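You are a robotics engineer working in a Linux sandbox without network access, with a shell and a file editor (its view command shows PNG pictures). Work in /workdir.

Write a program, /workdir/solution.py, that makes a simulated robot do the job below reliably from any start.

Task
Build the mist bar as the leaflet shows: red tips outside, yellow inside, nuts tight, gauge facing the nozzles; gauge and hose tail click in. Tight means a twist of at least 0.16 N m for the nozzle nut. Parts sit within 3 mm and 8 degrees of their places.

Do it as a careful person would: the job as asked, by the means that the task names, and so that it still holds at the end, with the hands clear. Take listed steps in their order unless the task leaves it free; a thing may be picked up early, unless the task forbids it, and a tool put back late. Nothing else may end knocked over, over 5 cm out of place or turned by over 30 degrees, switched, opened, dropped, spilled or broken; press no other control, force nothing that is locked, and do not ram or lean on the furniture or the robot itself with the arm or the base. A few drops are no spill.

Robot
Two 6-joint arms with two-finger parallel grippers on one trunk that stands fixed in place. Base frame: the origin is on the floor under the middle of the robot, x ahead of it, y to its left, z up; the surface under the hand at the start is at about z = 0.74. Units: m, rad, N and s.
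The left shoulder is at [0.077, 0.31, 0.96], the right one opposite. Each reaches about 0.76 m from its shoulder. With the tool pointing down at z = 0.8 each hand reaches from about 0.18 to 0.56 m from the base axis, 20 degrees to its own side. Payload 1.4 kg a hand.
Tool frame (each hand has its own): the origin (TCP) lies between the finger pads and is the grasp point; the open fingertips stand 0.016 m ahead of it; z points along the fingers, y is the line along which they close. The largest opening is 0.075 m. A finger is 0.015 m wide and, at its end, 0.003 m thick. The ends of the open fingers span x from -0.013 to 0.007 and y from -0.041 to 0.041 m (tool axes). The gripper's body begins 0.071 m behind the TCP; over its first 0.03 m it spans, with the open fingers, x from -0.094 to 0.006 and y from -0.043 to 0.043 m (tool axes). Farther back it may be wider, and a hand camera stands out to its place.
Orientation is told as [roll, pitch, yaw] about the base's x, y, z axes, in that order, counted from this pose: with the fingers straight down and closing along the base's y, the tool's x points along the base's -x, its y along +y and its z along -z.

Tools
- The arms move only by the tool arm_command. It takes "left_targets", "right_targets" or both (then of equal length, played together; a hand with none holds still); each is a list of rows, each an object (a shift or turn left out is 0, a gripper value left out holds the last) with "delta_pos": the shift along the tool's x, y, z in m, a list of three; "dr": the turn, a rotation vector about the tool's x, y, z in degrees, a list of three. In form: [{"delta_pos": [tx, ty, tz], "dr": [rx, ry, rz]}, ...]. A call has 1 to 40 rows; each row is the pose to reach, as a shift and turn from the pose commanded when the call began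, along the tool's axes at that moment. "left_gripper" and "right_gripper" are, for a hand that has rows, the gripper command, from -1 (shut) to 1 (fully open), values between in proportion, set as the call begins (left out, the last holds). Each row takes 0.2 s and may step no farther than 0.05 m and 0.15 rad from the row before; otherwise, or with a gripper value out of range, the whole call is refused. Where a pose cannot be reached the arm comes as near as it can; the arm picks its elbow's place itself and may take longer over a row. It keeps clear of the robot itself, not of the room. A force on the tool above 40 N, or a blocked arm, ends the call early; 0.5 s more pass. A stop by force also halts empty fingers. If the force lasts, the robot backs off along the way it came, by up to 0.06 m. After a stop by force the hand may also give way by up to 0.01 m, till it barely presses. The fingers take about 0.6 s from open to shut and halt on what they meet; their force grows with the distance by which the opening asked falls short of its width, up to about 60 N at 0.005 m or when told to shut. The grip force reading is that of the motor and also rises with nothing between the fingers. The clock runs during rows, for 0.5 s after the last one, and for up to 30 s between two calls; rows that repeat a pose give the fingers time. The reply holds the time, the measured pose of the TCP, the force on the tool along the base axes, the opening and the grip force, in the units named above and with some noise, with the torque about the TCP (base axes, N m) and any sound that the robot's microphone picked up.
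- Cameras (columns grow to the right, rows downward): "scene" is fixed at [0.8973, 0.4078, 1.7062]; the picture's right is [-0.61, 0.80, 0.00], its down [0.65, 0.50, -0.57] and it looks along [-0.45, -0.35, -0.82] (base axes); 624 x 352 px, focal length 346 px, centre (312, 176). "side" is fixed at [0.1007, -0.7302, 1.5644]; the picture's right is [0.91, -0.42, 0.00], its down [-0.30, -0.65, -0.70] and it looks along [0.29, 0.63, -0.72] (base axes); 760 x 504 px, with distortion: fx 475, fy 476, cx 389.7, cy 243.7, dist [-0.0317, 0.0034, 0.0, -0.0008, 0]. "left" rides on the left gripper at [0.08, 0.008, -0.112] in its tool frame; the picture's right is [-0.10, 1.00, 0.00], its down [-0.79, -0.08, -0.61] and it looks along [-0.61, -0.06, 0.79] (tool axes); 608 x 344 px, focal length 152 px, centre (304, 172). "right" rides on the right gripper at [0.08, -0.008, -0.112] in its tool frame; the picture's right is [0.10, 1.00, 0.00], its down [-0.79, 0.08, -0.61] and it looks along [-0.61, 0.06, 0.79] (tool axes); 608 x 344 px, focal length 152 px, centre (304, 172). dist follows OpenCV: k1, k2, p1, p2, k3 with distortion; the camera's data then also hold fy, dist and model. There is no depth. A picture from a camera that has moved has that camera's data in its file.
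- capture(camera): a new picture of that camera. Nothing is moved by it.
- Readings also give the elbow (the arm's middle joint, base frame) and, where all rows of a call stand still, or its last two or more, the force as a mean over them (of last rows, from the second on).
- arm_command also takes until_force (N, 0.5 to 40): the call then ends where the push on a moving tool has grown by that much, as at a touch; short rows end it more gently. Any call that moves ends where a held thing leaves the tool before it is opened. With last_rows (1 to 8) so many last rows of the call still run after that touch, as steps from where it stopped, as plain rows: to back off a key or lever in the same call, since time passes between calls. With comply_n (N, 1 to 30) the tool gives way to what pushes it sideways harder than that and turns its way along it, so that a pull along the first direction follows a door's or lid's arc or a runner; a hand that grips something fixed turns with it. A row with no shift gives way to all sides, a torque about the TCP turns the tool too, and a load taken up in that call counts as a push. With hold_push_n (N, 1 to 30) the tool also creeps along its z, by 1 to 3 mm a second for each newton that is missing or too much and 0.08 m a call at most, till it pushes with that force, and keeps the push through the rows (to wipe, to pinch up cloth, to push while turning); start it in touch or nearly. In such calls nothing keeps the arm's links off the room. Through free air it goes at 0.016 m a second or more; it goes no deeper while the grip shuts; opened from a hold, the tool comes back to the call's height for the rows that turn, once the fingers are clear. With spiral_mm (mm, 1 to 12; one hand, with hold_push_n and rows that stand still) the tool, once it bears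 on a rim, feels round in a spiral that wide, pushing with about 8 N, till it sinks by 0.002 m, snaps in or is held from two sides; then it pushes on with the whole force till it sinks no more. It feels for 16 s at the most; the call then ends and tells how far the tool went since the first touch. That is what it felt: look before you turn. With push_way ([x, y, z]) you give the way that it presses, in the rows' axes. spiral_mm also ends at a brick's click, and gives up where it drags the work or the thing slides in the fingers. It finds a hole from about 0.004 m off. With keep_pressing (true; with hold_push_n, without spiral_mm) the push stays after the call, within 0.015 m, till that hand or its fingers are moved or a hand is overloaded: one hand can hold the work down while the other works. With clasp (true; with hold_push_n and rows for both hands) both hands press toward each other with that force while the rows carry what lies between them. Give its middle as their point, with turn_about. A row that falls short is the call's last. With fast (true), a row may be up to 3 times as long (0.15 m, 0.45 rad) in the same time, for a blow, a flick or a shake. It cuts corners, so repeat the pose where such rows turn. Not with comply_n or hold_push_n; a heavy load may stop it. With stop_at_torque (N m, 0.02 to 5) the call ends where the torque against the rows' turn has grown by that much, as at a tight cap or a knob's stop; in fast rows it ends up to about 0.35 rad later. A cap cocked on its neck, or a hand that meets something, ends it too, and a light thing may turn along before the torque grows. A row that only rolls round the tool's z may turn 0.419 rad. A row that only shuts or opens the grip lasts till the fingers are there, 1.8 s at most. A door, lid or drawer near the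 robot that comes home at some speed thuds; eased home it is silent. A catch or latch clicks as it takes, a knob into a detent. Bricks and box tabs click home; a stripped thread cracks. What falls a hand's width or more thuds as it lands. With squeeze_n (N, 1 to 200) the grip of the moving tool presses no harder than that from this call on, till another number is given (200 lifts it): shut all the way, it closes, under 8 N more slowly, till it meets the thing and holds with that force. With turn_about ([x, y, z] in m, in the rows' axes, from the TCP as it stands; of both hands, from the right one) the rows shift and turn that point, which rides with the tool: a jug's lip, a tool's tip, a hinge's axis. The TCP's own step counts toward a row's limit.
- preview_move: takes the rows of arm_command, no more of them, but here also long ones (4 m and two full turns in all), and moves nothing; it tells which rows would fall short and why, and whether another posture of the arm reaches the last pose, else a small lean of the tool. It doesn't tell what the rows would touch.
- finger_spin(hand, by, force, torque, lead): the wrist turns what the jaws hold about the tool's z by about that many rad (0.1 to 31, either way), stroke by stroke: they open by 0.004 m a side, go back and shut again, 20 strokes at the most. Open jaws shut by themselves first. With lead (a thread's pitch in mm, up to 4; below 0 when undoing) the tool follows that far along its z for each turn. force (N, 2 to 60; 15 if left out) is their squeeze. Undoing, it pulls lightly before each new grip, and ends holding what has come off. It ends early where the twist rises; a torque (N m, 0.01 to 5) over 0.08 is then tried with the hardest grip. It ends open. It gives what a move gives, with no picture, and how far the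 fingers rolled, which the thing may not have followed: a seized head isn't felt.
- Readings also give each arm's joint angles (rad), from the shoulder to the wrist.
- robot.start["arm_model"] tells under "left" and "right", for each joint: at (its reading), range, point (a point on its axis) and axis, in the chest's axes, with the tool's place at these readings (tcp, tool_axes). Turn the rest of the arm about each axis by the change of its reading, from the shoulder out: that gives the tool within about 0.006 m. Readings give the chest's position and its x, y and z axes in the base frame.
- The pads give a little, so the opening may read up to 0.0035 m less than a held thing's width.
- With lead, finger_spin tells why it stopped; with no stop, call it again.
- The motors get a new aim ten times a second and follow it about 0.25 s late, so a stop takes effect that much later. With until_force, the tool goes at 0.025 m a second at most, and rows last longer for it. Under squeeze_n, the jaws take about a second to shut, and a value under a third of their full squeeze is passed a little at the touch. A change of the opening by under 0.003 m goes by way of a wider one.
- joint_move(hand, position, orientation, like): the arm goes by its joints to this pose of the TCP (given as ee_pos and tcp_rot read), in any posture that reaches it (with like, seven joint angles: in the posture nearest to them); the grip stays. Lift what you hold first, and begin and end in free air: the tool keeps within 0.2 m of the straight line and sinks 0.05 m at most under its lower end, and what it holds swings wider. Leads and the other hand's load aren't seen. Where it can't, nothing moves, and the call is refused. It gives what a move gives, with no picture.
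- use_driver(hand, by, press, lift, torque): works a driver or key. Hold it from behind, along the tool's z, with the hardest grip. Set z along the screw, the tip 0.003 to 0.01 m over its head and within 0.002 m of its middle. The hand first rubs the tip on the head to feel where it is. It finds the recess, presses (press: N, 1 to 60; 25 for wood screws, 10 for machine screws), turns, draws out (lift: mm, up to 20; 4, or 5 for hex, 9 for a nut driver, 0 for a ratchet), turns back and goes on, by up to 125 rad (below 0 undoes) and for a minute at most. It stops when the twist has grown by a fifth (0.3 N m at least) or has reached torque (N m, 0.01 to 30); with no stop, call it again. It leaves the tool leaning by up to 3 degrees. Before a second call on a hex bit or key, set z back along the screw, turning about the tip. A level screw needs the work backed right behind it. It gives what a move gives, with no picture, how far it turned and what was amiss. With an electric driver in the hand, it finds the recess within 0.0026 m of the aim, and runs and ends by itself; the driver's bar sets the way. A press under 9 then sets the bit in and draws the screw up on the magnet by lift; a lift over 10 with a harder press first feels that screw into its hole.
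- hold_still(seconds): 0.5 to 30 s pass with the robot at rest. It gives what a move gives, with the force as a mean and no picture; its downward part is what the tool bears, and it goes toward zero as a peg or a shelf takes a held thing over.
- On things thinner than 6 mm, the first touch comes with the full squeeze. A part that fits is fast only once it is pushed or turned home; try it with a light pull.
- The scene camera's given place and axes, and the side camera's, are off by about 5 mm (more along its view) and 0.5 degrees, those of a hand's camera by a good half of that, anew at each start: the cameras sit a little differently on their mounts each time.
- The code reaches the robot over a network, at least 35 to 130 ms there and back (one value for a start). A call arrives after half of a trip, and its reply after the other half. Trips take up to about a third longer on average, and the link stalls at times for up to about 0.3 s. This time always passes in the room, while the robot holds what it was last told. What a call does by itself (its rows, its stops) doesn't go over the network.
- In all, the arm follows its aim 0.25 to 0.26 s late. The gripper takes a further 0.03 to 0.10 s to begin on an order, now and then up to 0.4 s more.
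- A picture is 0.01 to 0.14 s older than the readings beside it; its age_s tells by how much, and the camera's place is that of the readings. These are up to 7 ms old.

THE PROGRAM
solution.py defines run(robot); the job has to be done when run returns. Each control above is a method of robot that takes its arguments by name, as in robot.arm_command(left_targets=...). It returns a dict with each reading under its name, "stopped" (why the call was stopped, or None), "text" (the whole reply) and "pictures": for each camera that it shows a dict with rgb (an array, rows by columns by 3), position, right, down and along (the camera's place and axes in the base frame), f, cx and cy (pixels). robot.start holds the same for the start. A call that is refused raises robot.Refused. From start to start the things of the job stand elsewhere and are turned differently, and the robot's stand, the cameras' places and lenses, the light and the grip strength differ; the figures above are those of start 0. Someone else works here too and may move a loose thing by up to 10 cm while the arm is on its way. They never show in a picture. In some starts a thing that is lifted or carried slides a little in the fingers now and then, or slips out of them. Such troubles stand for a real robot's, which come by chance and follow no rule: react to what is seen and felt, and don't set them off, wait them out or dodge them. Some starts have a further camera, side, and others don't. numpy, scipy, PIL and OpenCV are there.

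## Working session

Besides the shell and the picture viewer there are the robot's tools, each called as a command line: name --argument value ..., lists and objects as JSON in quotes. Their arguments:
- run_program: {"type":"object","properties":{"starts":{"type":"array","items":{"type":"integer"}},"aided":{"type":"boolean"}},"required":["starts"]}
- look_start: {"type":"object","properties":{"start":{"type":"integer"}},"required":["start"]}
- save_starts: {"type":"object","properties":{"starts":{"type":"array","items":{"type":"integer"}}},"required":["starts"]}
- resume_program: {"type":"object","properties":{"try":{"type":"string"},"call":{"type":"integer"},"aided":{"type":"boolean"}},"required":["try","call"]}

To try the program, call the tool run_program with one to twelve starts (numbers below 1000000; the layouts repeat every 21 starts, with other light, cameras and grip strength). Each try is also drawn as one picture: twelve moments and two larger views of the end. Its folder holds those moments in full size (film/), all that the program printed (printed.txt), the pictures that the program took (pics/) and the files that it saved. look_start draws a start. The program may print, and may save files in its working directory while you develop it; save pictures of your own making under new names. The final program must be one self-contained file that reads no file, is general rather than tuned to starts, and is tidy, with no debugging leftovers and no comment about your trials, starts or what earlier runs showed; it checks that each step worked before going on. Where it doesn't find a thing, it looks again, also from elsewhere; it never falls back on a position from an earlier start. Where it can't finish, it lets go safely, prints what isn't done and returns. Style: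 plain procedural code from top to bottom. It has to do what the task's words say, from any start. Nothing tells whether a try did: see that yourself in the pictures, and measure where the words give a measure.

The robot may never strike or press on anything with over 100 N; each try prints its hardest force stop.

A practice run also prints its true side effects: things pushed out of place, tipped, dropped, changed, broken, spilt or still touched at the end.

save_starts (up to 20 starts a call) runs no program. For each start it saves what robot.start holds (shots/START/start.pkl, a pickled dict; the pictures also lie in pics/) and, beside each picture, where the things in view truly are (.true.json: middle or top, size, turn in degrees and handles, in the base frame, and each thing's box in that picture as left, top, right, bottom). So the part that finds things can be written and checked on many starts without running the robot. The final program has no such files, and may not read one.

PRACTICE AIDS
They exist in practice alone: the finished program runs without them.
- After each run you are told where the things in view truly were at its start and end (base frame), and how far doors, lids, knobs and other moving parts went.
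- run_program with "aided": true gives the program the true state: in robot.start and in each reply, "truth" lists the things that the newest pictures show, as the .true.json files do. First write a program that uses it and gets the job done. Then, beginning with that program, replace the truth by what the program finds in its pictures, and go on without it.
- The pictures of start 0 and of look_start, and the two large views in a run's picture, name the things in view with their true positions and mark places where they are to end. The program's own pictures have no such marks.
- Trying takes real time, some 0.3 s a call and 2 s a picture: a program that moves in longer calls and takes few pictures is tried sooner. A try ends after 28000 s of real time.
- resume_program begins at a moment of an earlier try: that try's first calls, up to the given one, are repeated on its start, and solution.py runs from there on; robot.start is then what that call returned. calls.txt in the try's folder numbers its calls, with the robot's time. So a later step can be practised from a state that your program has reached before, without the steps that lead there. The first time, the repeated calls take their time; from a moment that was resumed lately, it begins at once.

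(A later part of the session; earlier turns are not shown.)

```bash
cd /workdir; cat src/a_base.py src/b_shapes.py src/c_see.py
```

```text
"""Builds the mist bar: strainers, red and yellow tips, nuts, hose tail, gauge.

The manifold serves as the calibration target for both arms and all cameras.
Every loose part is found by its colour, measured from close by, carried (by way
of a free spot on the table if it must be turned or handed over) and felt into
its port.  Poses are 4 x 4 matrices; units are m, rad and N, shapes are in mm.
"""
import functools
import itertools
from types import SimpleNamespace as Record

import cv2
import numpy as np
from scipy.spatial.transform import Rotation


# ---------------------------------------------------------------- geometry

def norm(v):
    return np.linalg.norm(v, axis=-1)


def frame(p=(0, 0, 0), R=np.eye(3)):
    p = np.asarray(p, float)
    T = np.zeros(np.broadcast_shapes(p.shape[:-1], R.shape[:-2]) + (4, 4))
    T[..., :3, :3], T[..., :3, 3], T[..., 3, 3] = R, p, 1
    return T


def up(z):
    return frame(np.multiply.outer(z, [0, 0, 1]))


def turn(axis, angle):
    i, j = {"x": (1, 2), "y": (2, 0), "z": (0, 1)}[axis]
    T = np.zeros(np.shape(angle) + (4, 4)) + np.eye(4)
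    T[..., i, i] = T[..., j, j] = np.cos(angle)
    T[..., j, i] = np.sin(angle)
    T[..., i, j] = -T[..., j, i]
    return T


def inv(T):
    R = np.swapaxes(T[..., :3, :3], -1, -2)
    return frame(-(R @ T[..., :3, 3:])[..., 0], R)


def apply(T, points):
    return np.asarray(points) @ T[:3, :3].T + T[:3, 3]


def apply_all(poses, points):
    return points @ np.swapaxes(poses[..., :3, :3], -1, -2) + poses[..., None, :3, 3]


def shift(d):
    """Pose from a translation and a rotation vector."""
    return frame(d[..., :3], Rotation.from_rotvec(d[..., 3:]).as_matrix())


def unshift(T):
    return np.concatenate([T[..., :3, 3], Rotation.from_matrix(T[..., :3, :3]).as_rotvec()], -1)


def about(point, T):
    """The turn T, carried out about a point."""
    return frame(point) @ T @ frame(-np.asarray(point))


def lean(T):
    return np.arccos(np.clip(T[2, 2], -1, 1))


def yaw_of(T):
    return np.arctan2(T[1, 0], T[0, 0])


def spread(*sigmas):
    return np.diag(np.hstack(sigmas) ** 2)


def doubt_at(T, *sigmas):
    """Covariance of a body's pose, given along and about the axes of a frame T within it."""
    A = np.kron(np.eye(2), T[:3, :3])
    A[:3, 3:] = np.cross(T[:3, 3], T[:3, :3].T).T
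    return A @ spread(*sigmas) @ A.T


# ---------------------------------------------------------------- the arms

HANDS = ("left", "right")
BASE = {"left": np.array([.06, .3, .96]), "right": np.array([.06, -.3, .96])}
UPPER, FORE, CRANK = .264, np.hypot(.245, .06), np.arctan2(.06, .245)
FLANGE = turn("y", np.pi / 2) @ frame([.044, 0, .1664])
LOW = np.array([-2.583, -1.535, CRANK + .2, -1.535, -1.535, -2.059])
HIGH = np.array([2.583, 2.059, 3.054, 1.535, 1.535, 2.059])
STIFFNESS = np.array([80, 80, 80, 10, 10, 10.])
FRICTION = np.array([4, 14, 13, 12, 8, 6]) / 1e3    # how far a joint's reading trails its command
PLAY = np.array([5, 0, 0, 0, 0, 0]) / 1e3           # how far a link may lie below its reading
DOWN = np.diag([-1., 1, -1, 1])
PINCH = .011                                        # grasp point, ahead of the TCP


def forward(hand, q):
    return (frame(BASE[hand]) @ turn("z", q[..., 0]) @ frame([.02, 0, 0]) @ turn("y", q[..., 1])
            @ up(UPPER) @ turn("y", q[..., 2] - np.pi / 2) @ frame([.245, 0, .06])
            @ turn("y", q[..., 3]) @ frame([.074, 0, 0]) @ turn("z", -q[..., 4])
            @ turn("x", q[..., 5]) @ FLANGE)


def inverse(hand, T):
    """Joint angles for tool poses; beyond reach the elbow comes out under its limit."""
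    wrist = T @ inv(FLANGE)
    p = wrist[..., :3, 3] - BASE[hand]
    swing = np.arctan2(p[..., 1], p[..., 0])
    M = turn("z", -swing) @ wrist
    pitch = np.arctan2(-M[..., 2, 0], M[..., 0, 0])
    r = norm(p[..., :2]) - .02 - .074 * np.cos(pitch)
    z = p[..., 2] + .074 * np.sin(pitch)
    c = (r * r + z * z - UPPER ** 2 - FORE ** 2) / (2 * UPPER * FORE)
    bend = np.arccos(np.clip(c, -1, 1))
    shoulder = np.arctan2(r, z) - np.arctan2(FORE * np.sin(bend), UPPER + FORE * np.cos(bend))
    return np.stack([swing, shoulder, bend + CRANK, pitch - shoulder - bend - CRANK + np.pi / 2,
                     -np.arcsin(np.clip(M[..., 1, 0], -1, 1)),
                     np.arctan2(-M[..., 1, 2], M[..., 1, 1])], -1)


def limited(q):
    """Joint angles kept in range; an elbow that must bend more keeps the hand's direction."""
    extra = np.maximum(LOW[2] - q[..., 2:3], 0)
    return np.clip(q + extra * [0, -.489, 1, -.511, 0, 0], LOW, HIGH)


def jacobian(hand, q):
    """Motion of the tool, in its own axes, for each joint."""
    return unshift(inv(forward(hand, q)) @ forward(hand, q + 1e-6 * np.eye(6))).T * 1e6


def pinch(point, heading, tilt):
    """Tool pose with its grasp point at point, leaning by tilt toward heading."""
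    return frame(point) @ turn("z", heading) @ turn("y", -tilt) @ DOWN @ up(-PINCH)


def bearing(hand, point):
    return np.arctan2(point[1] - BASE[hand][1], point[0] - BASE[hand][0])


def finger(side, gap):
    """Corners of a finger in the tool frame."""
    return np.array([(x, side * (gap / 2 + y), z)
                     for back, thick, z in ((-.004, .003, .016), (-.094, .03, -.071))
                     for x in (back, .007) for y in (0, thick)])


# ---------------------------------------------------------------- shapes

def rod(radius, z0, z1, colour=None, x=0, y=0, bores=(0, 0)):
    return Record(T=frame(np.array([x, y, (z0 + z1) / 2]) / 1e3), round=True, colour=colour,
                  half=np.array([radius, radius, (z1 - z0) / 2]) / 1e3, bores=bores)


def block(x, y, half_x, half_y, z0, z1, colour=None):
    return Record(T=frame(np.array([x, y, (z0 + z1) / 2]) / 1e3), round=False, colour=colour,
                  half=np.array([half_x, half_y, (z1 - z0) / 2]) / 1e3, bores=None)


def placed(T, solids):
    return [Record(**{**vars(s), "T": T @ s.T}) for s in solids]


def corners(solids):
    square = np.array(list(itertools.product((-1, 1), repeat=3)))
    ring = np.array([(np.cos(a), np.sin(a), z) for a in np.arange(12) * np.pi / 6 for z in (-1, 1)])
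    return np.vstack([apply(s.T, (ring if s.round else square) * s.half) for s in solids])


def distance(solid, points):
    """Signed distance of points from a solid."""
    p = np.abs(apply(inv(solid.T), points))
    if solid.round:
        d = np.stack([np.hypot(p[..., 0], p[..., 1]), p[..., 2]], -1) - solid.half[1:]
    else:
        d = p - solid.half
    return norm(np.maximum(d, 0)) + np.minimum(d.max(-1), 0)


def entry(solids, eye, rays):
    """Where rays from eye enter each solid, in units of their length; inf where they miss."""
    T, h = np.array([s.T for s in solids]), np.array([s.half for s in solids])[..., None] - 2e-4
    R = np.swapaxes(T[:, :3, :3], 1, 2)
    o, d = R @ (eye - T[:, :3, 3])[..., None], R @ rays.T + 1e-12
    a, b = (-h - o) / d, (h - o) / d
    near, far = np.minimum(a, b).max(1), np.maximum(a, b).min(1)
    A, B, C = ((u * v)[:, :2].sum(1) for u, v in ((d, d), (d, o), (o, o)))
    radius = np.array([[s.half[0] - 2e-4 if s.round else 9] for s in solids])
    root = np.sqrt(np.maximum(B * B - A * (C - radius ** 2), 0))
    near, far = np.maximum(near, (-B - root) / A), np.minimum(far, (root - B) / A)
    return np.where(far > np.maximum(near, 0), near, np.inf)


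TABLE = .74
NOZZLES = (-87, -29, 29, 87)
MANIFOLD = ([block(0, -21, 119, 17, 12, 44), block(0, 47, 80.6, 16, 12, 44),
             block(0, 13.5, 11.7, 17.5, 16, 39),
             block(-98, 0, 16, 67, 0, 10), block(98, 0, 16, 67, 0, 10),
             rod(10.5, 44, 60, "yellow", -58, 47, (4.7, 0)),
             rod(12, 44, 55.7, None, 58, 47), rod(13, 55.7, 60, "blue", 58, 47, (6.6, 0))]
            + [rod(11.5, 44, 58.4, "yellow", x, -21) for x in NOZZLES]
            + [rod(9.5, 58.4, 70, None, x, -21, (6, 0)) for x in NOZZLES])
LEAFLET = placed(turn("x", np.radians(60)), [block(0, 150, 210, 150, 0, 3)])
BOARD = [block(0, 0, 128, 133, 0, 8)]
HOLDERS = ([rod(11.5, 8, 18, None, 0, 30, (6.5, 0))],
           [rod(9.5, 8, 21, None, 0, 85, (5, 0))]
           + [rod(11, 8, 18, None, x, -85, (6, 0)) for x in (-90, -30, 30, 90)]
           + [rod(9.5, 8, 12, None, x, -7, (4.5, 0)) for x in (-90, -30, 30, 90)])


def spray_tip(colour):
    return Record(body=[rod(4.1, .6, 4, colour), rod(8.5, 4, 6.5, colour),
                        rod(5.25, 6.5, 17.9, colour)],
                  colour=colour, mark=.009, hold=.0173, width=.011, lying=103,
                  rims=[.004], berth=.006, rest=0, play=.001, weight=0)


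# A part's origin is its foot.  mark: height of its coloured bulk; hold: height of the grasp;
# width: the opening at which it is held; lying: its lean in degrees when it lies; play: how far
# off it still enters its port; berth: its distance from the rim on arrival; weight: in N.
# Heights above its seat: rims, where a miss stops it; rest, where it sits until screwed down.
KINDS = {
    "strainer": Record(body=[rod(5.5, 1, 22), rod(8.25, 22, 30.8, "green", bores=(4.8, 0))],
                       colour="green", mark=.0265, hold=.0265, width=.0165, lying=83,
                       rims=[.022], berth=.006, rest=0, play=.0012, weight=0),
    "red tip": spray_tip("red"),
    "yellow tip": spray_tip("yellow"),
    "nut": Record(body=[rod(14, 0, 22, "black", bores=(6.3, 10))],
                  colour="black", mark=.011, hold=.014, width=.028, lying=90,
                  rims=[.011, .019], berth=.014, rest=.005, play=.0015, weight=.05),
    "hose tail": Record(body=[rod(6.8, .7, 14), rod(12, 14, 30.7, "blue"), rod(5.4, 30.7, 56)],
                        colour="blue", mark=.023, hold=.026, width=.0225, lying=90,
                        rims=[.014], berth=.006, rest=0, play=.0012, weight=.2),
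    "gauge": Record(body=[rod(4.5, 0, 14, "yellow"), block(0, 0, 7.8, 7.8, 14, 29.5, "yellow")]
                    + placed(up(.054) @ turn("x", np.pi / 2),
                             [rod(25, -9.5, 9.5), rod(23, -11, 11)]),
                    colour="yellow", mark=.018, hold=.057, width=.0216, lying=90,
                    rims=[.014], berth=.006, rest=0, play=.001, weight=.7),
}
CLICK_IN = ("hose tail", "gauge")
ON_RIM = 68                                         # the lean of a gauge that lies on its rim

# The leaflet's steps in their order: a kind of part and its seat on the manifold.
STEPS = [(kind, frame(np.array([x, y, z]) / 1e3)) for kind, xs, y, z in (
    ("strainer", NOZZLES, -21, 48), ("red tip", (-87, 87), -21, 75),
    ("yellow tip", (-29, 29), -21, 75), ("nut", NOZZLES, -21, 63),
    ("hose tail", (58,), 47, 46), ("gauge", (-58,), 47, 46)) for x in xs]


# ---------------------------------------------------------------- pictures

OPPONENT = np.array([[.33, .33, .33], [1.5, -1.5, 0], [.75, .75, -1.5]], np.float32)


def ramp(x, zero, one):
    return np.clip((x - zero) / (one - zero), 0, 1)


def colour_maps(rgb):
    """How well each pixel agrees with each colour, from 0 to 1."""
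    log = np.log(rgb + 8)
    a, b = log[..., 0] - log[..., 1], log[..., 1] - log[..., 2]
    wood = (a + b > .33) & (np.abs(a - .23) < .14) & (np.abs(b - .3) < .14)
    if wood.mean() > .05:                           # the table top gives the white balance
        a, b = a - np.median(a[wood]) + .23, b - np.median(b[wood]) + .3
    light = rgb.max(-1)
    around = cv2.medianBlur(cv2.resize(light, None, fx=.25, fy=.25).astype(np.uint8), 21)
    shade = light / (cv2.resize(around, light.shape[::-1]) + np.float32(5))
    return {"green": ramp(a, -.12, -.38) * ramp(b, 0, .12),
            "red": ramp(a, .5, .85) * ramp(b - a, .1, -.2),
            "yellow": ramp(b, .55, .85) * ramp(a, -.15, 0) * ramp(b - a, .05, .25),
            "blue": ramp(b, -.15, -.4) * ramp(a, .05, -.1),
            "black": ramp(shade, .62, .42) * ramp(np.abs(a) + np.abs(b), .65, .4),
            "wood": ramp(a + b, .32, .42) * ramp(a, .5, .4) * ramp(b, .6, .5)}


def develop(camera, picture):
    """A view: a camera's data, and its picture's tones, colour maps and usable pixels in 64ths."""
    K = np.array([[picture["f"], 0, picture["cx"] - .5],
                  [0, picture.get("fy", picture["f"]), picture["cy"] - .5], [0, 0, 1]])
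    rgb = np.ascontiguousarray(picture["rgb"])
    if picture.get("dist") is not None:
        rgb = cv2.undistort(rgb, K, np.array(picture["dist"], float))
    smooth = cv2.GaussianBlur(rgb.astype(np.float32), (0, 0), .6)
    U, _, V = np.linalg.svd(np.array([picture[k] for k in ("right", "down", "along")]).T)
    return Record(camera=camera, K=K, told=frame(picture["position"], U @ V),
                  rgb=rgb,  #D
                  tones=np.int16(smooth @ OPPONENT.T * 64),
                  free=np.full(rgb.shape[:2], 64, np.uint8),
                  maps={colour: np.uint8(m * 64) for colour, m in colour_maps(smooth).items()})


def pixels(view, points):
    """Pixel positions of points that are given in the camera's frame."""
    return points @ view.K[:2].T / np.maximum(points[..., 2:], 1e-3)


def rays(view, uv):
    return np.concatenate([uv, np.ones_like(uv[..., :1])], -1) @ (
        view.pose[:3, :3] @ np.linalg.inv(view.K)).T


def sample(image, uv, method=cv2.INTER_LINEAR):
    if not uv.size:
        return np.zeros(uv.shape[:-1] + image.shape[2:])
    flat = uv.reshape(len(uv), -1, 2).astype(np.float32)
    values = cv2.remap(image, flat, None, method, borderMode=cv2.BORDER_REPLICATE)
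    return values.reshape(uv.shape[:-1] + image.shape[2:]) / np.float32(64)


def in_sight(view, points):
    """Which points, given in the world, fall on usable pixels."""
    seen = apply(inv(view.pose), points)
    uv = pixels(view, seen)
    inside = (uv > 2).all(-1) & (uv < np.array(view.free.shape[::-1]) - 3).all(-1)
    return inside & (seen[..., 2] > .015) & (sample(view.free, uv) > .5)


def within(view, mask):
    """The same view with other usable pixels."""
    return Record(**{**vars(view), "free": mask})


def blot(view, mask, points):
    """Clears the outline of points, given in the camera's frame, from a mask."""
    ahead, behind = points[points[:, 2] > .02], points[points[:, 2] <= .02]
    cuts = [a + (b - a) * (a[2] - .02) / (a[2] - b[2]) for a in ahead for b in behind]
    if len(ahead):
        uv = np.round(pixels(view, np.vstack([ahead] + cuts))).astype(np.int32)
        cv2.fillConvexPoly(mask, cv2.convexHull(uv), 0)


def evenly(count):
    n = max(1, round(count))
    return (np.arange(n) + .5) / n * 2 - 1


@functools.cache
def solid_edges(half, bores, step):
    """Samples of a solid's edges: place, direction, and the normals of the two faces there."""
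    rows, axes = [], np.eye(3)
    if bores is None:
        for i, sj, sk in itertools.product(range(3), (-1, 1), (-1, 1)):
            u, v = sj * axes[i - 1], sk * axes[i - 2]
            rows += [((u + v + s * axes[i]) * half, axes[i], u, v)
                     for s in evenly(1.4 * half[i] / step)]
    for end, bore in zip((axes[2], -axes[2]), bores or ()):
        for radius in (half[0], bore / 1e3) if bore else half[:1]:
            for a in evenly(max(10, 2 * np.pi * radius / step)) * np.pi:
                out = np.array([np.cos(a), np.sin(a), 0])
                rows.append((radius * out + end * half, np.cross(end, out), end,
                             out if radius == half[0] else end))
    return np.array(rows)


def outline(view, solids, others):
    """Visible edge points of solids: places, pixels, outward normals and inner colours."""
    eye, to_camera, rows = view.pose[:3, 3], inv(view.pose), []
    for solid in solids:
        middle, R, h = solid.T[:3, 3], solid.T[:3, :3], solid.half
        pixel = (middle - eye) @ view.pose[:3, 2] / view.K[0, 0]
        step = round(max(min(2 * pixel, .008), .0016, h.max() / 30), 3)
        edges, e = solid_edges(tuple(h), solid.bores, step), (eye - middle) @ R
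        faces = (((e - edges[:, :1]) * edges[:, 2:]).sum(2) > 0).sum(1)
        p, d, rim = edges[faces > 0, 0], edges[faces > 0, 1], faces[faces > 0] == 1
        if solid.round:
            aside = np.arccos(h[0] / max(np.hypot(e[0], e[1]), h[0]))
            limbs = [(h[0] * np.cos(a), h[0] * np.sin(a), h[2] * s) for s in evenly(2 * h[2] / step)
                     for a in np.arctan2(e[1], e[0]) + np.array([-aside, aside])]
            p, d = np.vstack([p, limbs]), np.vstack([d, [(0, 0, 1)] * len(limbs)])
            rim = np.append(rim, [True] * len(limbs))
        rows.append((p @ R.T + middle, d @ R.T, p @ R.T, np.where(rim, solid.colour or "any", "")))
    p, d, out, colour = (np.concatenate(column) for column in zip(*rows))
    keep = in_sight(view, p) & (entry(solids + others, eye, p - eye) > 1).all(0)
    uv, ahead, outer = pixels(view, apply(to_camera, np.stack([p, p + 1e-4 * d, p + .01 * out])))
    normal = (ahead - uv)[:, ::-1] * [1, -1]
    normal *= (np.sign(((outer - uv) * normal).sum(1) + 1e-15) / (norm(normal) + 1e-12))[:, None]
    return p[keep], uv[keep], normal[keep], colour[keep]


def edge_evidence(view, uv, normal, colour, reach):
    """Offsets and strengths of the picture's edges along each normal."""
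    s = np.arange(-np.ceil(reach) - 1.5, np.ceil(reach) + 1.6, .5)
    line = uv[:, None] + s[:, None] * normal[:, None]
    tones = sample(view.tones, line, cv2.INTER_CUBIC)
    slope = norm(tones[:, 3:-1] - tones[:, 1:-3])
    a, b, c = slope[:, :-2], slope[:, 1:-1], slope[:, 2:]
    peak = (b > a) & (b >= c)
    strength = peak * b * b / (b * b + 64)
    for name in set(colour) & set(view.maps):
        inside = sample(view.maps[name], line[colour == name])
        strength[colour == name] *= np.clip(1.5 * inside[:, :-6], .15, 1)
    return s[3:-3] + peak * .25 * (a - c) / np.minimum(a - 2 * b + c, -1e-6), strength


def fit(views, body, T, doubt, widths, others=(), start=None):
    """Moves a body from the pose T, of covariance doubt, onto the edges in the views.

    widths are the matching tolerances in pixels, from coarse to fine.  A seventh unknown
    is how far blur swells the silhouette.  score tells what share of it found an edge."""
    prior, stiffness = T, np.diag([0] * 6 + [8.])
    stiffness[:6, :6] = np.linalg.inv(doubt)
    T, d = T if start is None else start, np.zeros(7)
    for width in widths:
        rows = []
        for view in views:
            p, uv, normal, colour = outline(view, placed(T, body), list(others))
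            if len(p):
                to_camera = inv(view.pose)
                c = apply(to_camera, p)
                g = np.c_[normal, -(normal * c[:, :2]).sum(1) / c[:, 2]] * view.K[0, 0] / c[:, 2:]
                g = g @ (to_camera @ T)[:3, :3]
                rows.append((np.c_[g, np.cross(apply(inv(T), p), g), colour != ""],
                             *edge_evidence(view, uv, normal, colour, 2.5 * width)))
        if not rows:
            return Record(T=prior, doubt=doubt, score=0, count=0)
        J, offset, strength = (np.concatenate(column) for column in zip(*rows))
        d[:6], pull = 0, stiffness[:, :6] @ unshift(inv(prior) @ T)
        for _ in range(6):
            match = strength * np.exp(-.5 * ((offset - (J @ d)[:, None]) / width) ** 2)
            total = match.sum(1)
            weight = 1 / (total + .25) / max(width, 1) ** 2
            left = np.linalg.inv(J.T * (weight * total) @ J + stiffness)
            d = left @ (J.T @ (weight * (match * offset).sum(1)) - pull)
        T = T @ shift(d[:6])
    return Record(T=T, doubt=left[:6, :6], score=match.max(1).mean(), count=len(J))
```

```bash
cd /workdir; cat src/g_plan.py
```

```text
# ---------------------------------------------------------------- looking closely

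WATCH = ([(swing, .27, .22, .08) for swing in (.7, .25, -.25, -.75)]
         + [(swing, .45, .19, .38) for swing in (-.7, -.3, .1, .55)])


def viewpoints(w, hand, target, heights, backs):
    """Reachable tool poses that show a point clear of the fingers, and the camera's places."""
    turned, tilt, height, back, aside = (axis.ravel() for axis in np.meshgrid(
        np.arange(-1.25, 1.3, .25), np.arange(.05, 1.1, .2), heights, backs, (-.07, 0, .07)))
    heading = bearing(hand, target) + turned
    poses = (frame(target) @ turn("z", heading) @ pinch(np.c_[-back, aside, height], 0, tilt))
    cameras = poses @ w.arm[hand].mount
    x, y, z = apply_all(inv(cameras), target[None])[:, 0].T
    good = ((leeway(w, hand, poses) > .11) & (np.abs(x) < 1.1 * z)
            & (y > -.85 * z) & (y < -.25 * z))
    if w.arm[hand].part:
        good &= np.abs(x) > .3 * z
    return poses[good], cameras[good, :3, 3]


def look_from_best(w, hand, poses, worth, search=False):
    """Takes a picture from the worthiest of the poses that has room."""
    solids, shape = obstacles(w), hand_shape(w, hand, w.arm[hand].gap)
    for some in np.array_split(poses[np.argsort(-worth)], len(poses) // 40 + 1):
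        roomy = some[clearance(some, shape, solids) > .02]
        if len(roomy):
            travel(w, hand, roomy[0])
            break
    return look(w, hand, search)


def study_manifold(w, hand, count):
    """Calibrates an arm by looking at the manifold in postures that differ widely."""
    views = []
    for _ in range(count):
        target = apply(manifold_pose(w.x), [0, 0, .05])
        poses, eyes = viewpoints(w, hand, target, (.08, .13), (0, .05, .1))
        q = joints_for(w, hand, poses) * [2, 1, 1, 1, 1, .5]
        novelty = np.min([norm(q - v.q * [2, 1, 1, 1, 1, .5]) for v in views or [w.arm[hand]]], 0)
        views.append(look_from_best(w, hand, poses, novelty - 8 * norm(eyes - target), True))
    return views


def survey(w):
    """Looks over the whole table with all cameras and finds what is on it."""
    views = []
    for hand in HANDS:
        for swing, *posture in WATCH:
            travel(w, hand, watch_pose(hand, swing + .2 * np.sin(2 * w.surveys), *posture), .01)
            views.append(capture(w, hand))
        calibrate_fingers(w, views[-len(WATCH):])
        park(w, hand)
    views += [capture(w, camera) for camera in w.fixed]
    w.surveys += 1
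    for view in views:
        calibrate(Record(x=w.x, P=w.P.copy(), fitted=w.fitted), view, True)
    for view in sorted(views, key=lambda view: -view.clarity):
        calibrate(w, view, True)
    if all(view.manifold is None for view in views):
        return
    wanted = [kind for step, (kind, _) in enumerate(STEPS) if step not in w.fitted]
    for closer in (True, False):
        for view in views:
            view.pose = camera_pose(w.x, view)
        find_furniture(w, views)
        find_parts(w, views, wanted)
        note_parts(w)  #D
        if not closer or w.calibrated and len(w.parts) == len(wanted):
            break
        for hand in HANDS[::-1]:
            views += study_manifold(w, hand, 3 if w.calibrated else 7)
        w.calibrated = True


def dial_side(views, T):
    """Positive if the gauge at T shows its dial toward its -y, negative if toward its +y."""
    steps = np.stack(np.meshgrid(*[np.linspace(-.019, .019, 39)] * 2), -1)
    evidence = 0
    for view in views:
        eye = apply(inv(T), view.pose[:3, 3]) - [0, 0, .054]
        facing = -eye[1] / norm(eye)
        face = apply(T, steps @ [[1, 0, 0], [0, 0, 1]] + [0, -.011 * np.sign(facing), .054])
        usable = in_sight(view, face) & (norm(steps) < .017)
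        if abs(facing) > .35 and usable.sum() > 500:
            uv = pixels(view, apply(inv(view.pose), face))
            light = np.log(sample(view.tones, uv)[..., 0] + 8)
            ink = (cv2.morphologyEx(light, cv2.MORPH_BLACKHAT, np.ones((9, 9))))[usable]
            log("   dial", view.index, round(facing, 2), np.percentile(ink, [50, 90, 98]).round(3))  #D
            evidence += facing * np.clip(np.percentile(ink, 98) / .15 - 1, -1, 1)
    return evidence


def refine(w, part, views, sigma, widths):
    """Fits a part afresh near where it is believed to be; False if it is seen to be gone."""
    for view in views:
        view.pose = camera_pose(w.x, view)
    spec, others = KINDS[part.kind], screens(w, views, mark(part), part)
    wobble = .001 if part.upright else 25 * sigma
    if part.upright:
        part.T = frame(mark(part)) @ turn("z", yaw_of(part.T)) @ up(-spec.mark)
    doubt = doubt_at(inv(part.T) @ frame(mark(part)), [sigma] * 3, wobble, wobble, 25 * sigma)
    found = fit(views, spec.body, part.T, doubt, widths, others)
    share = overlap(views[-1:], part.kind, found.T, others)
    log("   refine", part.kind, "%.2f %.2f" % (found.score, share), ((found.T - part.T)[:3, 3] * 1e3).round(1))  #D
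    there = share + found.score > (.33 if part.kind == "gauge" else .5)     # its brass may be hidden
    if there:
        part.T = found.T
    return there or hidden(w, part, views[-1].pose[:3, 3])


def hidden(w, part, eyes):
    """From which of the places something else hides a part."""
    sights = (eyes - mark(part)).reshape(-1, 3)
    return (entry(obstacles(w, part), mark(part), sights) < 1).any(0).reshape(eyes.shape[:-1])


def look_at(w, hand, part, views):
    """Adds a close view of a part, from a side that the views so far lack."""
    gauge = part.kind == "gauge"
    target = apply(part.T, [0, 0, .04]) if gauge else mark(part)
    poses, eyes = viewpoints(w, hand, target, (.045, .07, .1), (-.02, .02, .06, .11, .16))
    reach = norm(eyes - target)
    way = (eyes - target) / reach[:, None]
    worth = -6 * np.maximum(reach, .13) + .6 * np.minimum(way[:, 2], .65) - hidden(w, part, eyes)
    worth -= .1 * norm(joints_for(w, hand, poses) - w.arm[hand].q)
    before = np.array([view.pose[:3, 3] for view in views] or [BASE[hand] + [0, 0, .2]]) - target
    novelty = norm(way[:, None] - before / norm(before)[:, None]).min(1)
    worth += np.minimum(novelty, .8 if views else .4)
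    worth += gauge * np.minimum(np.abs(way @ part.T[:3, 1]), .65) * 2
    views.append(look_from_best(w, hand, poses, worth))
    for view in views:
        view.pose = camera_pose(w.x, view)


def inspect(w, hand, part):
    """Measures a part from close by, from two or more sides; False if it is not there."""
    views = []
    look_at(w, hand, part, views)
    while len(views) < 5:
        look_at(w, hand, part, views)
        found = locate(w, part.kind, views, mark(part), part)
        log("   locate", part.kind, "%.2f %.2f %.2f" % (found.merit, found.score, found.overlap), round(np.degrees(lean(found.T))), versus(w, found))  #D
        if found.overlap > .35:
            sure = found.merit > 1.3 - .1 * len(views) and abs(lean(found.T) - lean(part.T)) < .5
            part.T, part.upright, part.views = found.T, found.upright, views
            side = dial_side(views, part.T) if part.kind == "gauge" else 1
            part.T = part.T @ turn("z", np.pi * (side < 0))
            if sure and abs(side) > .2 or len(views) == 5 and found.merit > .8:
                return True
        elif len(views) > 2:
            break
    return False


# ---------------------------------------------------------------- planning grasps

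TILTS = np.radians(np.r_[-120:-60:10, -65:40:5, 40:80:2, 80:100:5, 100:160:8])
AWKWARD = (np.maximum(TILTS - .35, 0) / .55) ** 2 + (np.minimum(TILTS - .2, 0) / .7) ** 2


def grasps(kind, slant=0):
    """Tool poses in a part's frame, by side and tilt.

    Slanted grasps hold less well, but lift the camera off the table and so reach farther.
    For that the gauge is instead taken by its near edge, or across the corners of its rim."""
    sides = np.linspace(0, 2 * np.pi, 4 if kind == "gauge" else 36, endpoint=False)[:, None]
    if kind == "gauge" and slant:
        edge = pinch([-.014, 0, .002], slant / 2, TILTS)
        across = turn("x", 1.5 * slant) @ pinch([0, 0, 0], .4 * np.sign(slant) + slant / 4, TILTS)
        return up(.054) @ turn("z", sides) @ np.array([edge, across] * 2)
    by_flange = ("tip" in kind) & (np.abs(TILTS - .33) > 1.6)
    return (up(np.where(by_flange, .0052, KINDS[kind].hold)) @ pinch([0, 0, 0], sides, TILTS)
            @ up(-.0015 * bool(slant)) @ turn("z", slant))


def width_of(kind, grasp):
    """How wide a part is between the fingers of the tool at the poses grasp in its frame."""
    if kind == "gauge":
        flat = np.abs(grasp[..., 1, 1])
        return .0216 * flat + .049 * (flat < .7) * norm(grasp[..., ::2, 1])
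    return np.where((grasp @ up(PINCH))[..., 2, 3] < .009, .017, KINDS[kind].width)[()]


def opening_for(kind, width):
    return np.minimum(width + (.028 if kind == "gauge" else .016), .075).round(3)


def off_surface(poses, level, gap):
    """The poses, raised as far as keeps the open fingertips above a level."""
    tips = np.vstack([finger(side, gap)[:4] for side in (-1, 1)])
    lowest = apply_all(poses, tips)[..., 2].min(-1)
    return up(np.maximum(level + .0005 - lowest, 0)) @ poses


def level_under(w, kind, T):
    """The height of the surface under a part, corrected by where the part is seen to rest."""
    level = surface(w, apply(T, [0, 0, KINDS[kind].hold]))
    return level + np.clip(underside(kind, T) - level, -.002, .004)


def effort(w, hand, poses, gap, solids, lenient=False):
    """A cost for each tool pose: low with room and reach to spare, inf without."""
    q, above = joints_for(w, hand, poses), up(.025 if lenient else .035) @ poses
    slack = np.minimum(leeway(w, hand, poses), leeway(w, hand, above))
    shape, cost = hand_shape(w, hand, gap, load=False), np.full(slack.shape, np.inf)
    ok = (slack > .015 - .01 * lenient) & (apply_all(poses, shape[-1:, :3])[..., 0, 2] > TABLE)
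    tips, body = shape[shape[:, 2] > -.01], shape[shape[:, 2] <= -.01]
    near = clearance(poses[ok], tips, solids)
    room = clearance(np.stack([poses[ok], above[ok]]), body, solids).min(0)
    bent, rolled = q[ok][:, 4:].T ** 2              # a stretched arm may lurch across rolled fingers
    strain = 2 * np.exp(-slack[ok] / .15) + .2 * bent + rolled * (.2 + 8 * np.exp(-slack[ok] / .05))
    cost[ok] = np.where(np.minimum(room, near + .003) > -.001 * lenient,
                        3 * np.exp(-near / .002) + 3 * np.exp(-room / .005) + strain, np.inf)
    return cost


def efforts(w, part, T, slant=0):
    """The cost of each grasp of a part at the pose T, by hand, side and tilt."""
    options, solids = grasps(part.kind, slant), obstacles(w, part)
    gaps = opening_for(part.kind, width_of(part.kind, options))
    poses, cost = T @ options, np.full((2,) + options.shape[:2], np.inf)
    for (i, hand), gap in itertools.product(enumerate(HANDS), np.unique(gaps)):
        lifted = off_surface(poses, level_under(w, part.kind, T), gap)
        lift, askew = (lifted - poses)[..., 2, 3], poses[..., 2, 1] ** 2
        some = (lift < .008) & (askew < .25) & (gaps == gap)
        cost[i, some] = (400 * lift + 20 * askew)[some] + effort(w, hand, lifted[some], gap, solids)
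    return cost


def first_efforts(w, part):
    """The cost of each grasp of a part where it is, and the slant that goes with it."""
    slants, tables = np.array([0, -.02, .02, -.12, .12, -.22, .22, -.35, .35]), []
    for slant in slants:
        poses, cost = part.T @ grasps(part.kind, slant), efforts(w, part, part.T, slant)
        for i, hand in enumerate(HANDS):
            eyes = (poses @ w.arm[hand].mount)[..., :3, 3]
            cost[i] += 2 * hidden(w, part, eyes) + .7 * (hand != w.busy)
        for trouble in troubles(w, part):
            unlike = norm(norm(poses[..., :3, :3] - trouble.T[:3, :3]))
            cost[HANDS.index(trouble.hand)] += 1.5 * np.exp(-(unlike / .5) ** 2)
        tables.append(cost + 2 * bool(slant) + 6 * abs(slant))
        if tables[0].min() < 4:
            break
    return np.min(tables, 0), slants[np.argmin(tables, 0)]


def free_spots(w, part):
    """Open places on the table or a board that are handy for one arm or for both."""
    room, points = w.table, GRID + [0, 0, .012]
    for solid in obstacles(w, part):
        if any(np.allclose(solid.T, board.T) for board in w.boards):
            edge = (np.abs(apply(inv(solid.T), points)) - solid.half)[..., :2].max(-1)
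            room = np.minimum(room, 2 * np.abs(edge))
        else:
            low = solid.T[2, 3] < TABLE + .015 and not solid.colour
            room = np.minimum(room, distance(solid, points) * (1.6 if low else 1))
    room = np.where(room > .045, np.minimum(room, .08), -np.inf) - .03 * norm(GRID - mark(part))
    left, right = (norm((GRID - BASE[hand])[..., :2]) for hand in HANDS)
    return [GRID[cell] for reach, count in ((left, 2), (right, 2), (np.maximum(left, right), 4),
                                            (np.minimum(left, right) - .2, 2))
            for cell in peaks(room - .3 * np.abs(reach - .4), .07, -1, count)]


def rough_grasp(w, part, limit):
    """A plan to take a part from any side at all, if there is one that costs less than limit."""
    body, solids = corners(placed(part.T, KINDS[part.kind].body)), obstacles(w, part)
    middle = (body.min(0) + body.max(0)) / 2
    if part.kind == "gauge":
        middle = apply(part.T, [0, 0, .054])
    heading, tilt, ahead = (axis.ravel() for axis in np.meshgrid(
        np.arange(-1.6, 1.61, .1), np.arange(-.3, 1.21, .1), (-.004, 0, .004)))
    plan, level = None, level_under(w, part.kind, part.T)
    for hand in HANDS:
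        poses = (pinch(middle, bearing(hand, middle) + heading, tilt)
                 @ frame(np.outer(ahead, [1, 0, 0])))
        widths = 2 * np.abs(apply_all(inv(poses), body)[..., 1]).max(1)
        gaps = (widths + .016).round(2)
        for gap in np.unique(gaps[gaps < .075]):
            some = np.flatnonzero(gaps == gap)
            cost = (effort(w, hand, off_surface(poses[some], level, gap), gap, solids)
                    + 100 * widths[some] + 200 * np.abs(ahead[some]))
            if cost.min() < limit:
                limit, best = cost.min(), some[cost.argmin()]
                log("   ROUGH", part.kind, hand, round(limit, 1), heading[best].round(1), tilt[best].round(1), ahead[best], widths[best].round(3))  #D
                plan = Record(hand=hand, grasp=inv(part.T) @ poses[best],
                              width=widths[best], shaky=True)
    return plan


def route(w, part, last):
    """The first leg of the easiest way to a goal: a hand, its grasp, and a stopover if any.

    last is the cost of each grasp at the goal."""
    first, slants = first_efforts(w, part)
    rough = rough_grasp(w, part, first.min() - 8) if first.min() > 10 else None
    if rough or not np.isfinite(first).any():
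        return rough
    stops, tables = [part.T, None], [first, np.broadcast_to(last, first.shape)]
    gauge, yaws = part.kind == "gauge", np.arange(12) * np.pi / 6
    standing = [(yaw, 0) for yaw in (yaws if gauge else [0])]
    toll = 7 if gauge else 4
    for ways, enough in (([], toll + 2), (standing, 2 * toll + 7),
                         ([(yaw, KINDS[part.kind].lying) for yaw in yaws], np.inf)):
        for spot, way in itertools.product(free_spots(w, part) if ways else [], ways):
            stops.append(resting(w, part.kind, spot, *way))
            tables.append(efforts(w, part, stops[-1]) + toll / 2)
        costs = np.array([t if gauge else t.min(1, keepdims=True) for t in tables])
        legs = np.array([(c + costs).min((1, 2, 3)) for c in costs])
        rest = np.where(np.arange(len(stops)) == 1, 0, np.inf)
        for _ in range(3):
            rest[2:] = (legs + rest).min(1)[2:]
        if (legs[0] + rest).min() < first.min() + enough:
            stop = np.argmin(legs[0] + rest)
            best = np.unravel_index(np.argmin(first + costs[stop]), first.shape)
            log("   route", part.kind, HANDS[best[0]], "tilt", round(np.degrees(TILTS[best[2]])), "cost %.1f %.1f" % (first[best], (legs[0] + rest).min()), "slant", slants[best], "side", best[1], "" if stop == 1 else "VIA %s %d" % (stops[stop][:3, 3].round(3), np.degrees(lean(stops[stop]))))  #D
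            grasp = grasps(part.kind, slants[best])[best[1:]]
            return Record(hand=HANDS[best[0]], grasp=grasp, width=width_of(part.kind, grasp),
                          stop=stops[stop], shaky=gauge and slants[best] != 0)
    return rough_grasp(w, part, np.inf)


def in_the_way(w, part, seat):
    """A loose part that had better be moved before this one is taken to its seat, or None."""
    others = [p for p in w.parts if p is not part and len(troubles(w, p)) < 2]
    for other in others:
        if norm(mark(other) - (manifold_pose(w.x) @ seat)[:3, 3]) < .035:
            return other
    least, blocker = first_efforts(w, part)[0].min() - 3, None
    for other in others if least > 3 else []:
        if norm(mark(other) - mark(part)) < .22:
            rest = Record(**{**vars(w), "parts": [p for p in w.parts if p is not other]})
            cost = first_efforts(rest, part)[0].min()
            if cost < least:
                least, blocker = cost, other
    if blocker: log("   BLOCKER", blocker.kind, mark(blocker), least)  #D
    return blocker
```

```bash
cd /workdir; cat src/e_move.py
```

```text
# ---------------------------------------------------------------- moving

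TRUNK = [block(0, 0, 163, 420, 780, 905), rod(70, 0, 1500)] + [
    rod(50, 905, 1000, None, 60, y) for y in (-300, 300)]
RUN_UP = np.array([.014, 0, 0, 0, .015, .015])
SIDE = {"left": 1, "right": -1}


def hand_shape(w, hand, gap, load=True):
    """Spheres that outline a hand with its camera and its load: rows of x, y, z, radius."""
    spheres = []
    for side, s in itertools.product((-1, 1), (0, .07, .16, .28, .43, .6, .8, 1)):
        tip, root = finger(side, gap).reshape(2, 2, 2, 3)
        back, front = tip + s * (root - tip)
        spheres += [(*p, .004 * s) for p in np.linspace(back, front, int(3 + 4 * s)).reshape(-1, 3)]
    spheres += [(x, y, -.085, .017) for x in (-.08, -.056, -.032, -.008) for y in (-.03, 0, .03)]
    spheres += [(-.044, 0, z, .038) for z in (-.11, -.14, -.17)]
    spheres += [(x, 0, -.112, .012) for x in (0, .02, .04, .06)]
    spheres += [(.088, .008 * SIDE[hand], -.122, .018)]
    part = w.arm[hand].part
    if load and part:
        spheres += [(*p, 0) for p in corners(placed(part.grasp, KINDS[part.kind].body))]
    return np.array(spheres)


def obstacles(w, without=None):
    solids = TRUNK + w.furniture + placed(manifold_pose(w.x), MANIFOLD + fitted_solids(w))
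    parts = [p for p in w.parts if p is not without]
    return solids + [s for p in parts for s in placed(p.T, KINDS[p.kind].body)]


def clearance(poses, shape, solids):
    """Free room, up to 3 cm, round a shape at each of the poses."""
    points = apply_all(poses, shape[:, :3]).reshape(-1, 3)
    order = np.argsort(points[:, 1])
    ys, room = points[order, 1], points[:, 2] - TABLE
    for solid in solids:
        middle, reach = solid.T[:3, 3], np.abs(solid.T[:3, :3]) @ solid.half + .06
        near = order[slice(*np.searchsorted(ys, [middle[1] - reach[1], middle[1] + reach[1]]))]
        near = near[(np.abs(points[near] - middle) < reach).all(1)]
        if len(near):
            room[near] = np.minimum(room[near], distance(solid, points[near]))
    return np.minimum((room.reshape(*poses.shape[:-2], len(shape)) - shape[:, 3]).min(-1), .03)


def leeway(w, hand, poses):
    """How far the arm is from its joints' limits, from full stretch and from the trunk."""
    q = joints_for(w, hand, poses)
    unstretched = ((q[..., 2] - CRANK) ** 2 - (LOW[2] - CRANK) ** 2) / 2
    off_trunk = 1.2 + SIDE[hand] * q[..., 0]
    return np.min([(q - LOW).min(-1), (HIGH - q).min(-1), unstretched, off_trunk], 0)


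def explain(hand, told, q):
    """The joint angles near the coarse reading q that give the finer reading of the pose."""
    scale = np.repeat([1e4, 2.5e3], 3)
    J = jacobian(hand, q) * scale[:, None]
    error = unshift(inv(forward(hand, q)) @ told) * scale
    return q + np.linalg.solve(J.T @ J + np.eye(6) / .0015 ** 2, J.T @ error)


def read(w, reply):
    w.reply = reply
    w.heard += str(reply.get("heard") or "")
    for hand, arm in w.arm.items():
        q = np.array(reply[hand + "_joint angles"])[[0, 1, 3, 4, 5, 6]] - [0, 0, 0, 0, np.pi / 2, 0]
        q[[0, 4, 5]] *= -SIDE[hand]
        turned = Rotation.from_euler("xyz", reply[hand + "_tcp_rot"]).as_matrix()
        arm.told = frame(reply[hand + "_ee_pos"], turned) @ DOWN
        arm.reading, arm.gap = explain(hand, arm.told, q), reply[hand + "_finger_gap"]
        arm.q = np.clip(arm.q, arm.reading - PLAY, arm.reading)


def command(w, hand, aims, opening=None, **options):
    """Sends joint aims as rows; False if the arm was stopped or fell short."""
    arm, rows = w.arm[hand], []
    for a, b in zip([arm.aim] + list(aims), aims):
        for n in itertools.count(1):
            q = limited(np.linspace(a, b, n + 1))
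            T = forward(hand, q)
            steps = unshift(inv(T[:-1]) @ T[1:])
            if norm(steps[:, :3]).max() < .04 and norm(steps[:, 3:]).max() < .135:
                break
        rows += list(q[1:])
    if opening is not None:
        options[hand + "_gripper"] = float(opening / .0375 - 1)
    for k in range(0, len(rows), 40):
        q = np.array(rows[k:k + 40])
        options[hand + "_targets"] = [
            {"delta_pos": d[:3].tolist(), "dr": np.degrees(d[3:]).tolist()}
            for d in unshift(inv(forward(hand, arm.aim)) @ forward(hand, q))]
        try:
            reply = w.robot.arm_command(**options)
        except w.robot.Refused:
            log("   REFUSED", sys.exc_info()[1])  #D
            return False
        for aim in q:
            arm.aim, arm.q = aim, np.clip(arm.q, aim - arm.trail[1], aim - arm.trail[0])
        read(w, reply)
        note_call(w, hand, options)  #D
        if w.reply["stopped"] or any("out of reach" in key for key in w.reply):
            arm.aim, arm.adrift, arm.load = arm.q, True, 0
            return False
    return True


def anchor(w, hand):
    """Makes the commanded pose known again, as it is not after a stop."""
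    arm = w.arm[hand]
    for _ in range(3):
        aim = arm.q
        T = forward(hand, aim) @ DOWN
        try:
            read(w, w.robot.joint_move(
                hand=hand, position=T[:3, 3].tolist(), like=list(w.reply[hand + "_joint angles"]),
                orientation=Rotation.from_matrix(T[:3, :3]).as_euler("xyz").tolist()))
            arm.aim, arm.adrift = aim, bool(w.reply["stopped"])
            break
        except w.robot.Refused:
            log("   REFUSED", sys.exc_info()[1])  #D
            above = raised(w, hand, aim, .04)
            command(w, hand, [above, above * [.85, 1, 1, 1, 1, 1]])
    log("   anchor", hand, arm.adrift, ((arm.q - aim) * 1e3).round(1))  #D


def pressing(hand, q, point, force):
    """How far the soft joints must be aimed past q to press down with a point of the tool."""
    down = -force * forward(hand, q)[2, :3]
    return jacobian(hand, q).T @ np.r_[down, np.cross(point, down)] / STIFFNESS


def leads(w, hand, q):
    """How far each joint must be aimed past q to get there, going down and going up."""
    arm = w.arm[hand]
    weight = KINDS[arm.part.kind].weight if arm.part else 0
    return arm.trail - pressing(hand, q, [0, 0, PINCH], weight)


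def paced(start, path):
    """The path, with rows added near its ends where the arm would otherwise jerk."""
    q = np.array([start, *path])
    gone = np.cumsum([0, *np.abs(np.diff(q[:, :3], axis=0)).max(1)])
    speeding, slowing = 11.5 * np.sqrt(np.minimum([gone, gone[-1] - gone], gone[-1] / 2))
    return [row for a, b, count in zip(q, q[1:], np.diff(speeding - slowing))
            for row in np.linspace(a, b, max(round(count), 1) + 1)[1:]]


def follow(w, hand, path, opening=None, exact=False, load=0):
    """Leads the joints along a path, each aimed ahead by as much as it is known to trail."""
    arm = w.arm[hand]
    lead, last, way, aims = arm.aim - arm.q - arm.load, arm.q, np.full(6, -1), [arm.aim]
    for q in paced(arm.q, path):
        moves = np.abs(q - last) > 7e-4
        way = np.where(moves, q > last, way)
        lead = np.where(moves, leads(w, hand, q)[way, range(6)], lead)
        last = np.where(moves, q, last)
        aims.append(q + lead + load)
    if exact:
        aims[-1:] = aims[-1] + np.outer([.55, .28, .1, 0], aims[-2] - aims[-1])
    arm.load = load
    arrived = command(w, hand, aims[1:], opening)
    note_follow(w, hand, path, lead, way, exact)  #D
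    if arrived and exact and not np.any(load):
        j = np.flatnonzero(way >= 0)
        arm.trail[way[j], j] += .3 * np.clip(path[-1] - arm.q, -.008, .008)[j]
        arm.trail = np.clip(arm.trail, -.03, .03)
    return arrived


def inch(w, hand, step, extra=0):
    """Moves some joints by a small step, while the others rest in the middle of their friction."""
    arm = w.arm[hand]
    low, high = leads(w, hand, arm.q)
    lead, arm.load = (low + high) / 2 + np.sign(step) * ((high - low) / 2 + extra), 0
    return command(w, hand, [arm.q + lead + share * step for share in (.6, 1)])


def nudge(w, hand, point, goal):
    """Brings a point of the tool to a goal close by, by three joints; returns the miss."""
    joints, step, extra = [1, 3, 4], np.zeros(6), np.full(6, -.002)
    for attempt in range(9):
        T, J = tool(w, hand), jacobian(hand, w.arm[hand].q)[:, joints]
        J, miss = T[:3, :3] @ (J[:3] + np.cross(J[3:].T, point).T), goal - apply(T, point)
        need = np.linalg.solve(J, miss)
        far = np.abs(need) * norm(J.T) > np.array([.0007, .0005, .0004]) * (1 + attempt / 8)
        if not far.any() or attempt == 8 or w.arm[hand].adrift:
            break
        extra[joints] += .5 * np.clip(need * np.sign(step[joints]), -.006, .003)
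        step[joints] = far * need
        inch(w, hand, step, extra)
    log("     nudge", attempt, (miss * 1e3).round(1), (extra[joints] * 1e3).round(1))  #D
    return norm(miss)


def within_limits(w, hand, poses):
    return list(limited(joints_for(w, hand, poses)))


def vertical(w, hand, T, z0, z1, step):
    """Joint path from z0 to z1 above the pose T."""
    heights = np.linspace(z0, z1, int(np.ceil(abs(z1 - z0) / step + 1e-6)) + 1)[1:]
    return within_limits(w, hand, up(heights) @ T)


def run_up(w, hand, T):
    """A short joint path into T that always takes up the joints' play from the same side."""
    shares = np.array([1, 1, .7, .4, 0])
    return list(within_limits(w, hand, up(.007 * shares) @ T) + np.outer(shares, RUN_UP))


def rise(w, hand, height, opening=None, step=.01):
    return follow(w, hand, vertical(w, hand, tool(w, hand), 0, height, step), opening)


def grip(w, hand, opening, rows=3, **options):
    """Works the fingers while the arm keeps its aim; returns their opening."""
    command(w, hand, [w.arm[hand].aim] * rows, opening, **options)
    return w.arm[hand].gap


def ease(w, hand, opening=None, **options):
    """Takes the strain off the arm where it stands."""
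    arm = w.arm[hand]
    arm.load = 0
    command(w, hand, [arm.q + arm.trail.mean(0)] * 3, opening, **options)


def raised(w, hand, q, height):
    """Joint angles that lift the tool from where q has it, drawn in if it must be."""
    T = tool_pose(w.x, hand, q)
    back = np.outer([0, .01, .03, .06, .1], [-np.cos(q[0]), -np.sin(q[0]), 0])
    options = joints_for(w, hand, frame(back) @ up(height) @ T)
    return limited(options[np.argmax(options[:, 2] >= min(q[2], LOW[2]) - 1e-6)])


def glide(hand, stops):
    """Joint rows through the stops, gathering speed and slowing down gently between them."""
    rows = []
    for a, b in zip(stops, stops[1:]):
        T = forward(hand, np.linspace(a, b, 9))
        steps = unshift(inv(T[:-1]) @ T[1:])
        length = 8 * max(norm(steps[:, :3]).max(), .3 * norm(steps[:, 3:]).max())
        count = int(max(42 * length + 1, 18 * np.sqrt(length)))
        rows += list(a + np.outer(np.sin(np.linspace(0, np.pi / 2, count + 1)[1:]) ** 2, b - a))
    return rows


def finely(stops):
    """Joint angles at short intervals along a way."""
    return np.vstack([np.linspace(a, b, int(np.abs(a - b).max() / .025) + 2)
                      for a, b in zip(stops, stops[1:])])


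def travel(w, hand, T, opening=None):
    """Takes a hand up, across at the lowest level that has ample room, and down to the pose T."""
    arm = w.arm[hand]
    if w.busy not in (None, hand):
        park(w, w.busy)
    w.busy = hand
    if arm.adrift:
        anchor(w, hand)
    ending, solids = run_up(w, hand, T), obstacles(w)
    shape, ways = hand_shape(w, hand, max(arm.gap, opening or 0)), []
    ends = np.array([arm.q, ending[0]])
    poses = tool_pose(w.x, hand, ends)
    need = min(.024, .5 * norm(np.diff(apply_all(poses, shape[:, :3]), axis=0)[..., :2]).max())
    for level in poses[:, 2, 3].min() + np.array([0, .02, .04, .06, .08, .1, .125, .15, .2]):
        a, b = (raised(w, hand, q, max(0, level - z)) for q, z in zip(ends, poses[:, 2, 3]))
        tucked = np.r_[(a[0] + b[0]) / 2, 0, 1.7, .9, 0, 0]
        for way in ([a, b], [a, tucked, b])[:1 + (len(ways) > 5)]:
            across, lifting, lowering = (clearance(tool_pose(w.x, hand, finely(leg)), shape, solids)
                                         for leg in (way, [ends[0], a], [ends[1], b]))
            lack = min(across.min() - need, 0) + sum(
                2 * min(leg.min() - min(leg[0] - .002, .016), 0) for leg in (lifting, lowering))
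            ways.append((lack, way))
        lack, way = max(ways, key=lambda entry: entry[0])
        if lack == 0:
            break
    if lack < -.008: log("   TIGHT way", hand, round(lack, 4), round(need, 4))  #D
    return follow(w, hand, glide(hand, [arm.q, *way, ending[0]]) + ending[1:], opening, exact=True)


def watch_pose(hand, swing, radius, height, tilt):
    swing *= SIDE[hand]
    return pinch([*BASE[hand][:2] + radius * np.array([np.cos(swing), np.sin(swing)]),
                  TABLE + height], swing, tilt)


def park(w, hand):
    travel(w, hand, watch_pose(hand, .7, .26, .21, .1))
    w.busy = None


def capture(w, camera):
    """Takes a picture once the arm is at rest, and masks the hand and its load in it."""
    for _ in range(5):
        reply = w.robot.capture(camera=camera)
        w.heard += str(reply.get("heard") or "")
        view = develop(camera, reply["pictures"][camera])
        view.bare = view.free
        if camera not in HANDS:
            note_view(w, view)  #D
            return view
        arm = w.arm[camera]
        q = explain(camera, view.told @ inv(arm.mount), arm.reading)
        if norm((forward(camera, q) - arm.told)[:3, 3]) < .003:
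            break
        log("   MOVING", ((q - arm.q) * 1e3).round(1))  #D
        read(w, w.robot.hold_still(seconds=.5))
    arm.q = view.q = np.clip(arm.q, q - PLAY, q)
    view.mount = arm.mount
    from_tool = inv(camera_pose(w.x, view)) @ tool(w, camera)
    palm = corners([block(-44, 0, 52, 55, -100, -69), rod(33, -140, -100, None, -44)])
    for points in (finger(-1, arm.gap), finger(1, arm.gap), palm):
        blot(view, view.bare, apply(from_tool, points))
    view.free = cv2.erode(view.bare, np.ones((7, 7)))
    for solid in placed(arm.part.grasp, KINDS[arm.part.kind].body) if arm.part else []:
        blot(view, view.free, apply(from_tool, corners([solid])))
    note_view(w, view)  #D
    return view


def look(w, camera, search=False):
    """Takes a picture, and refines the calibration if the manifold shows in it."""
    view = capture(w, camera)
    calibrate(w, view, search)
    return view
```

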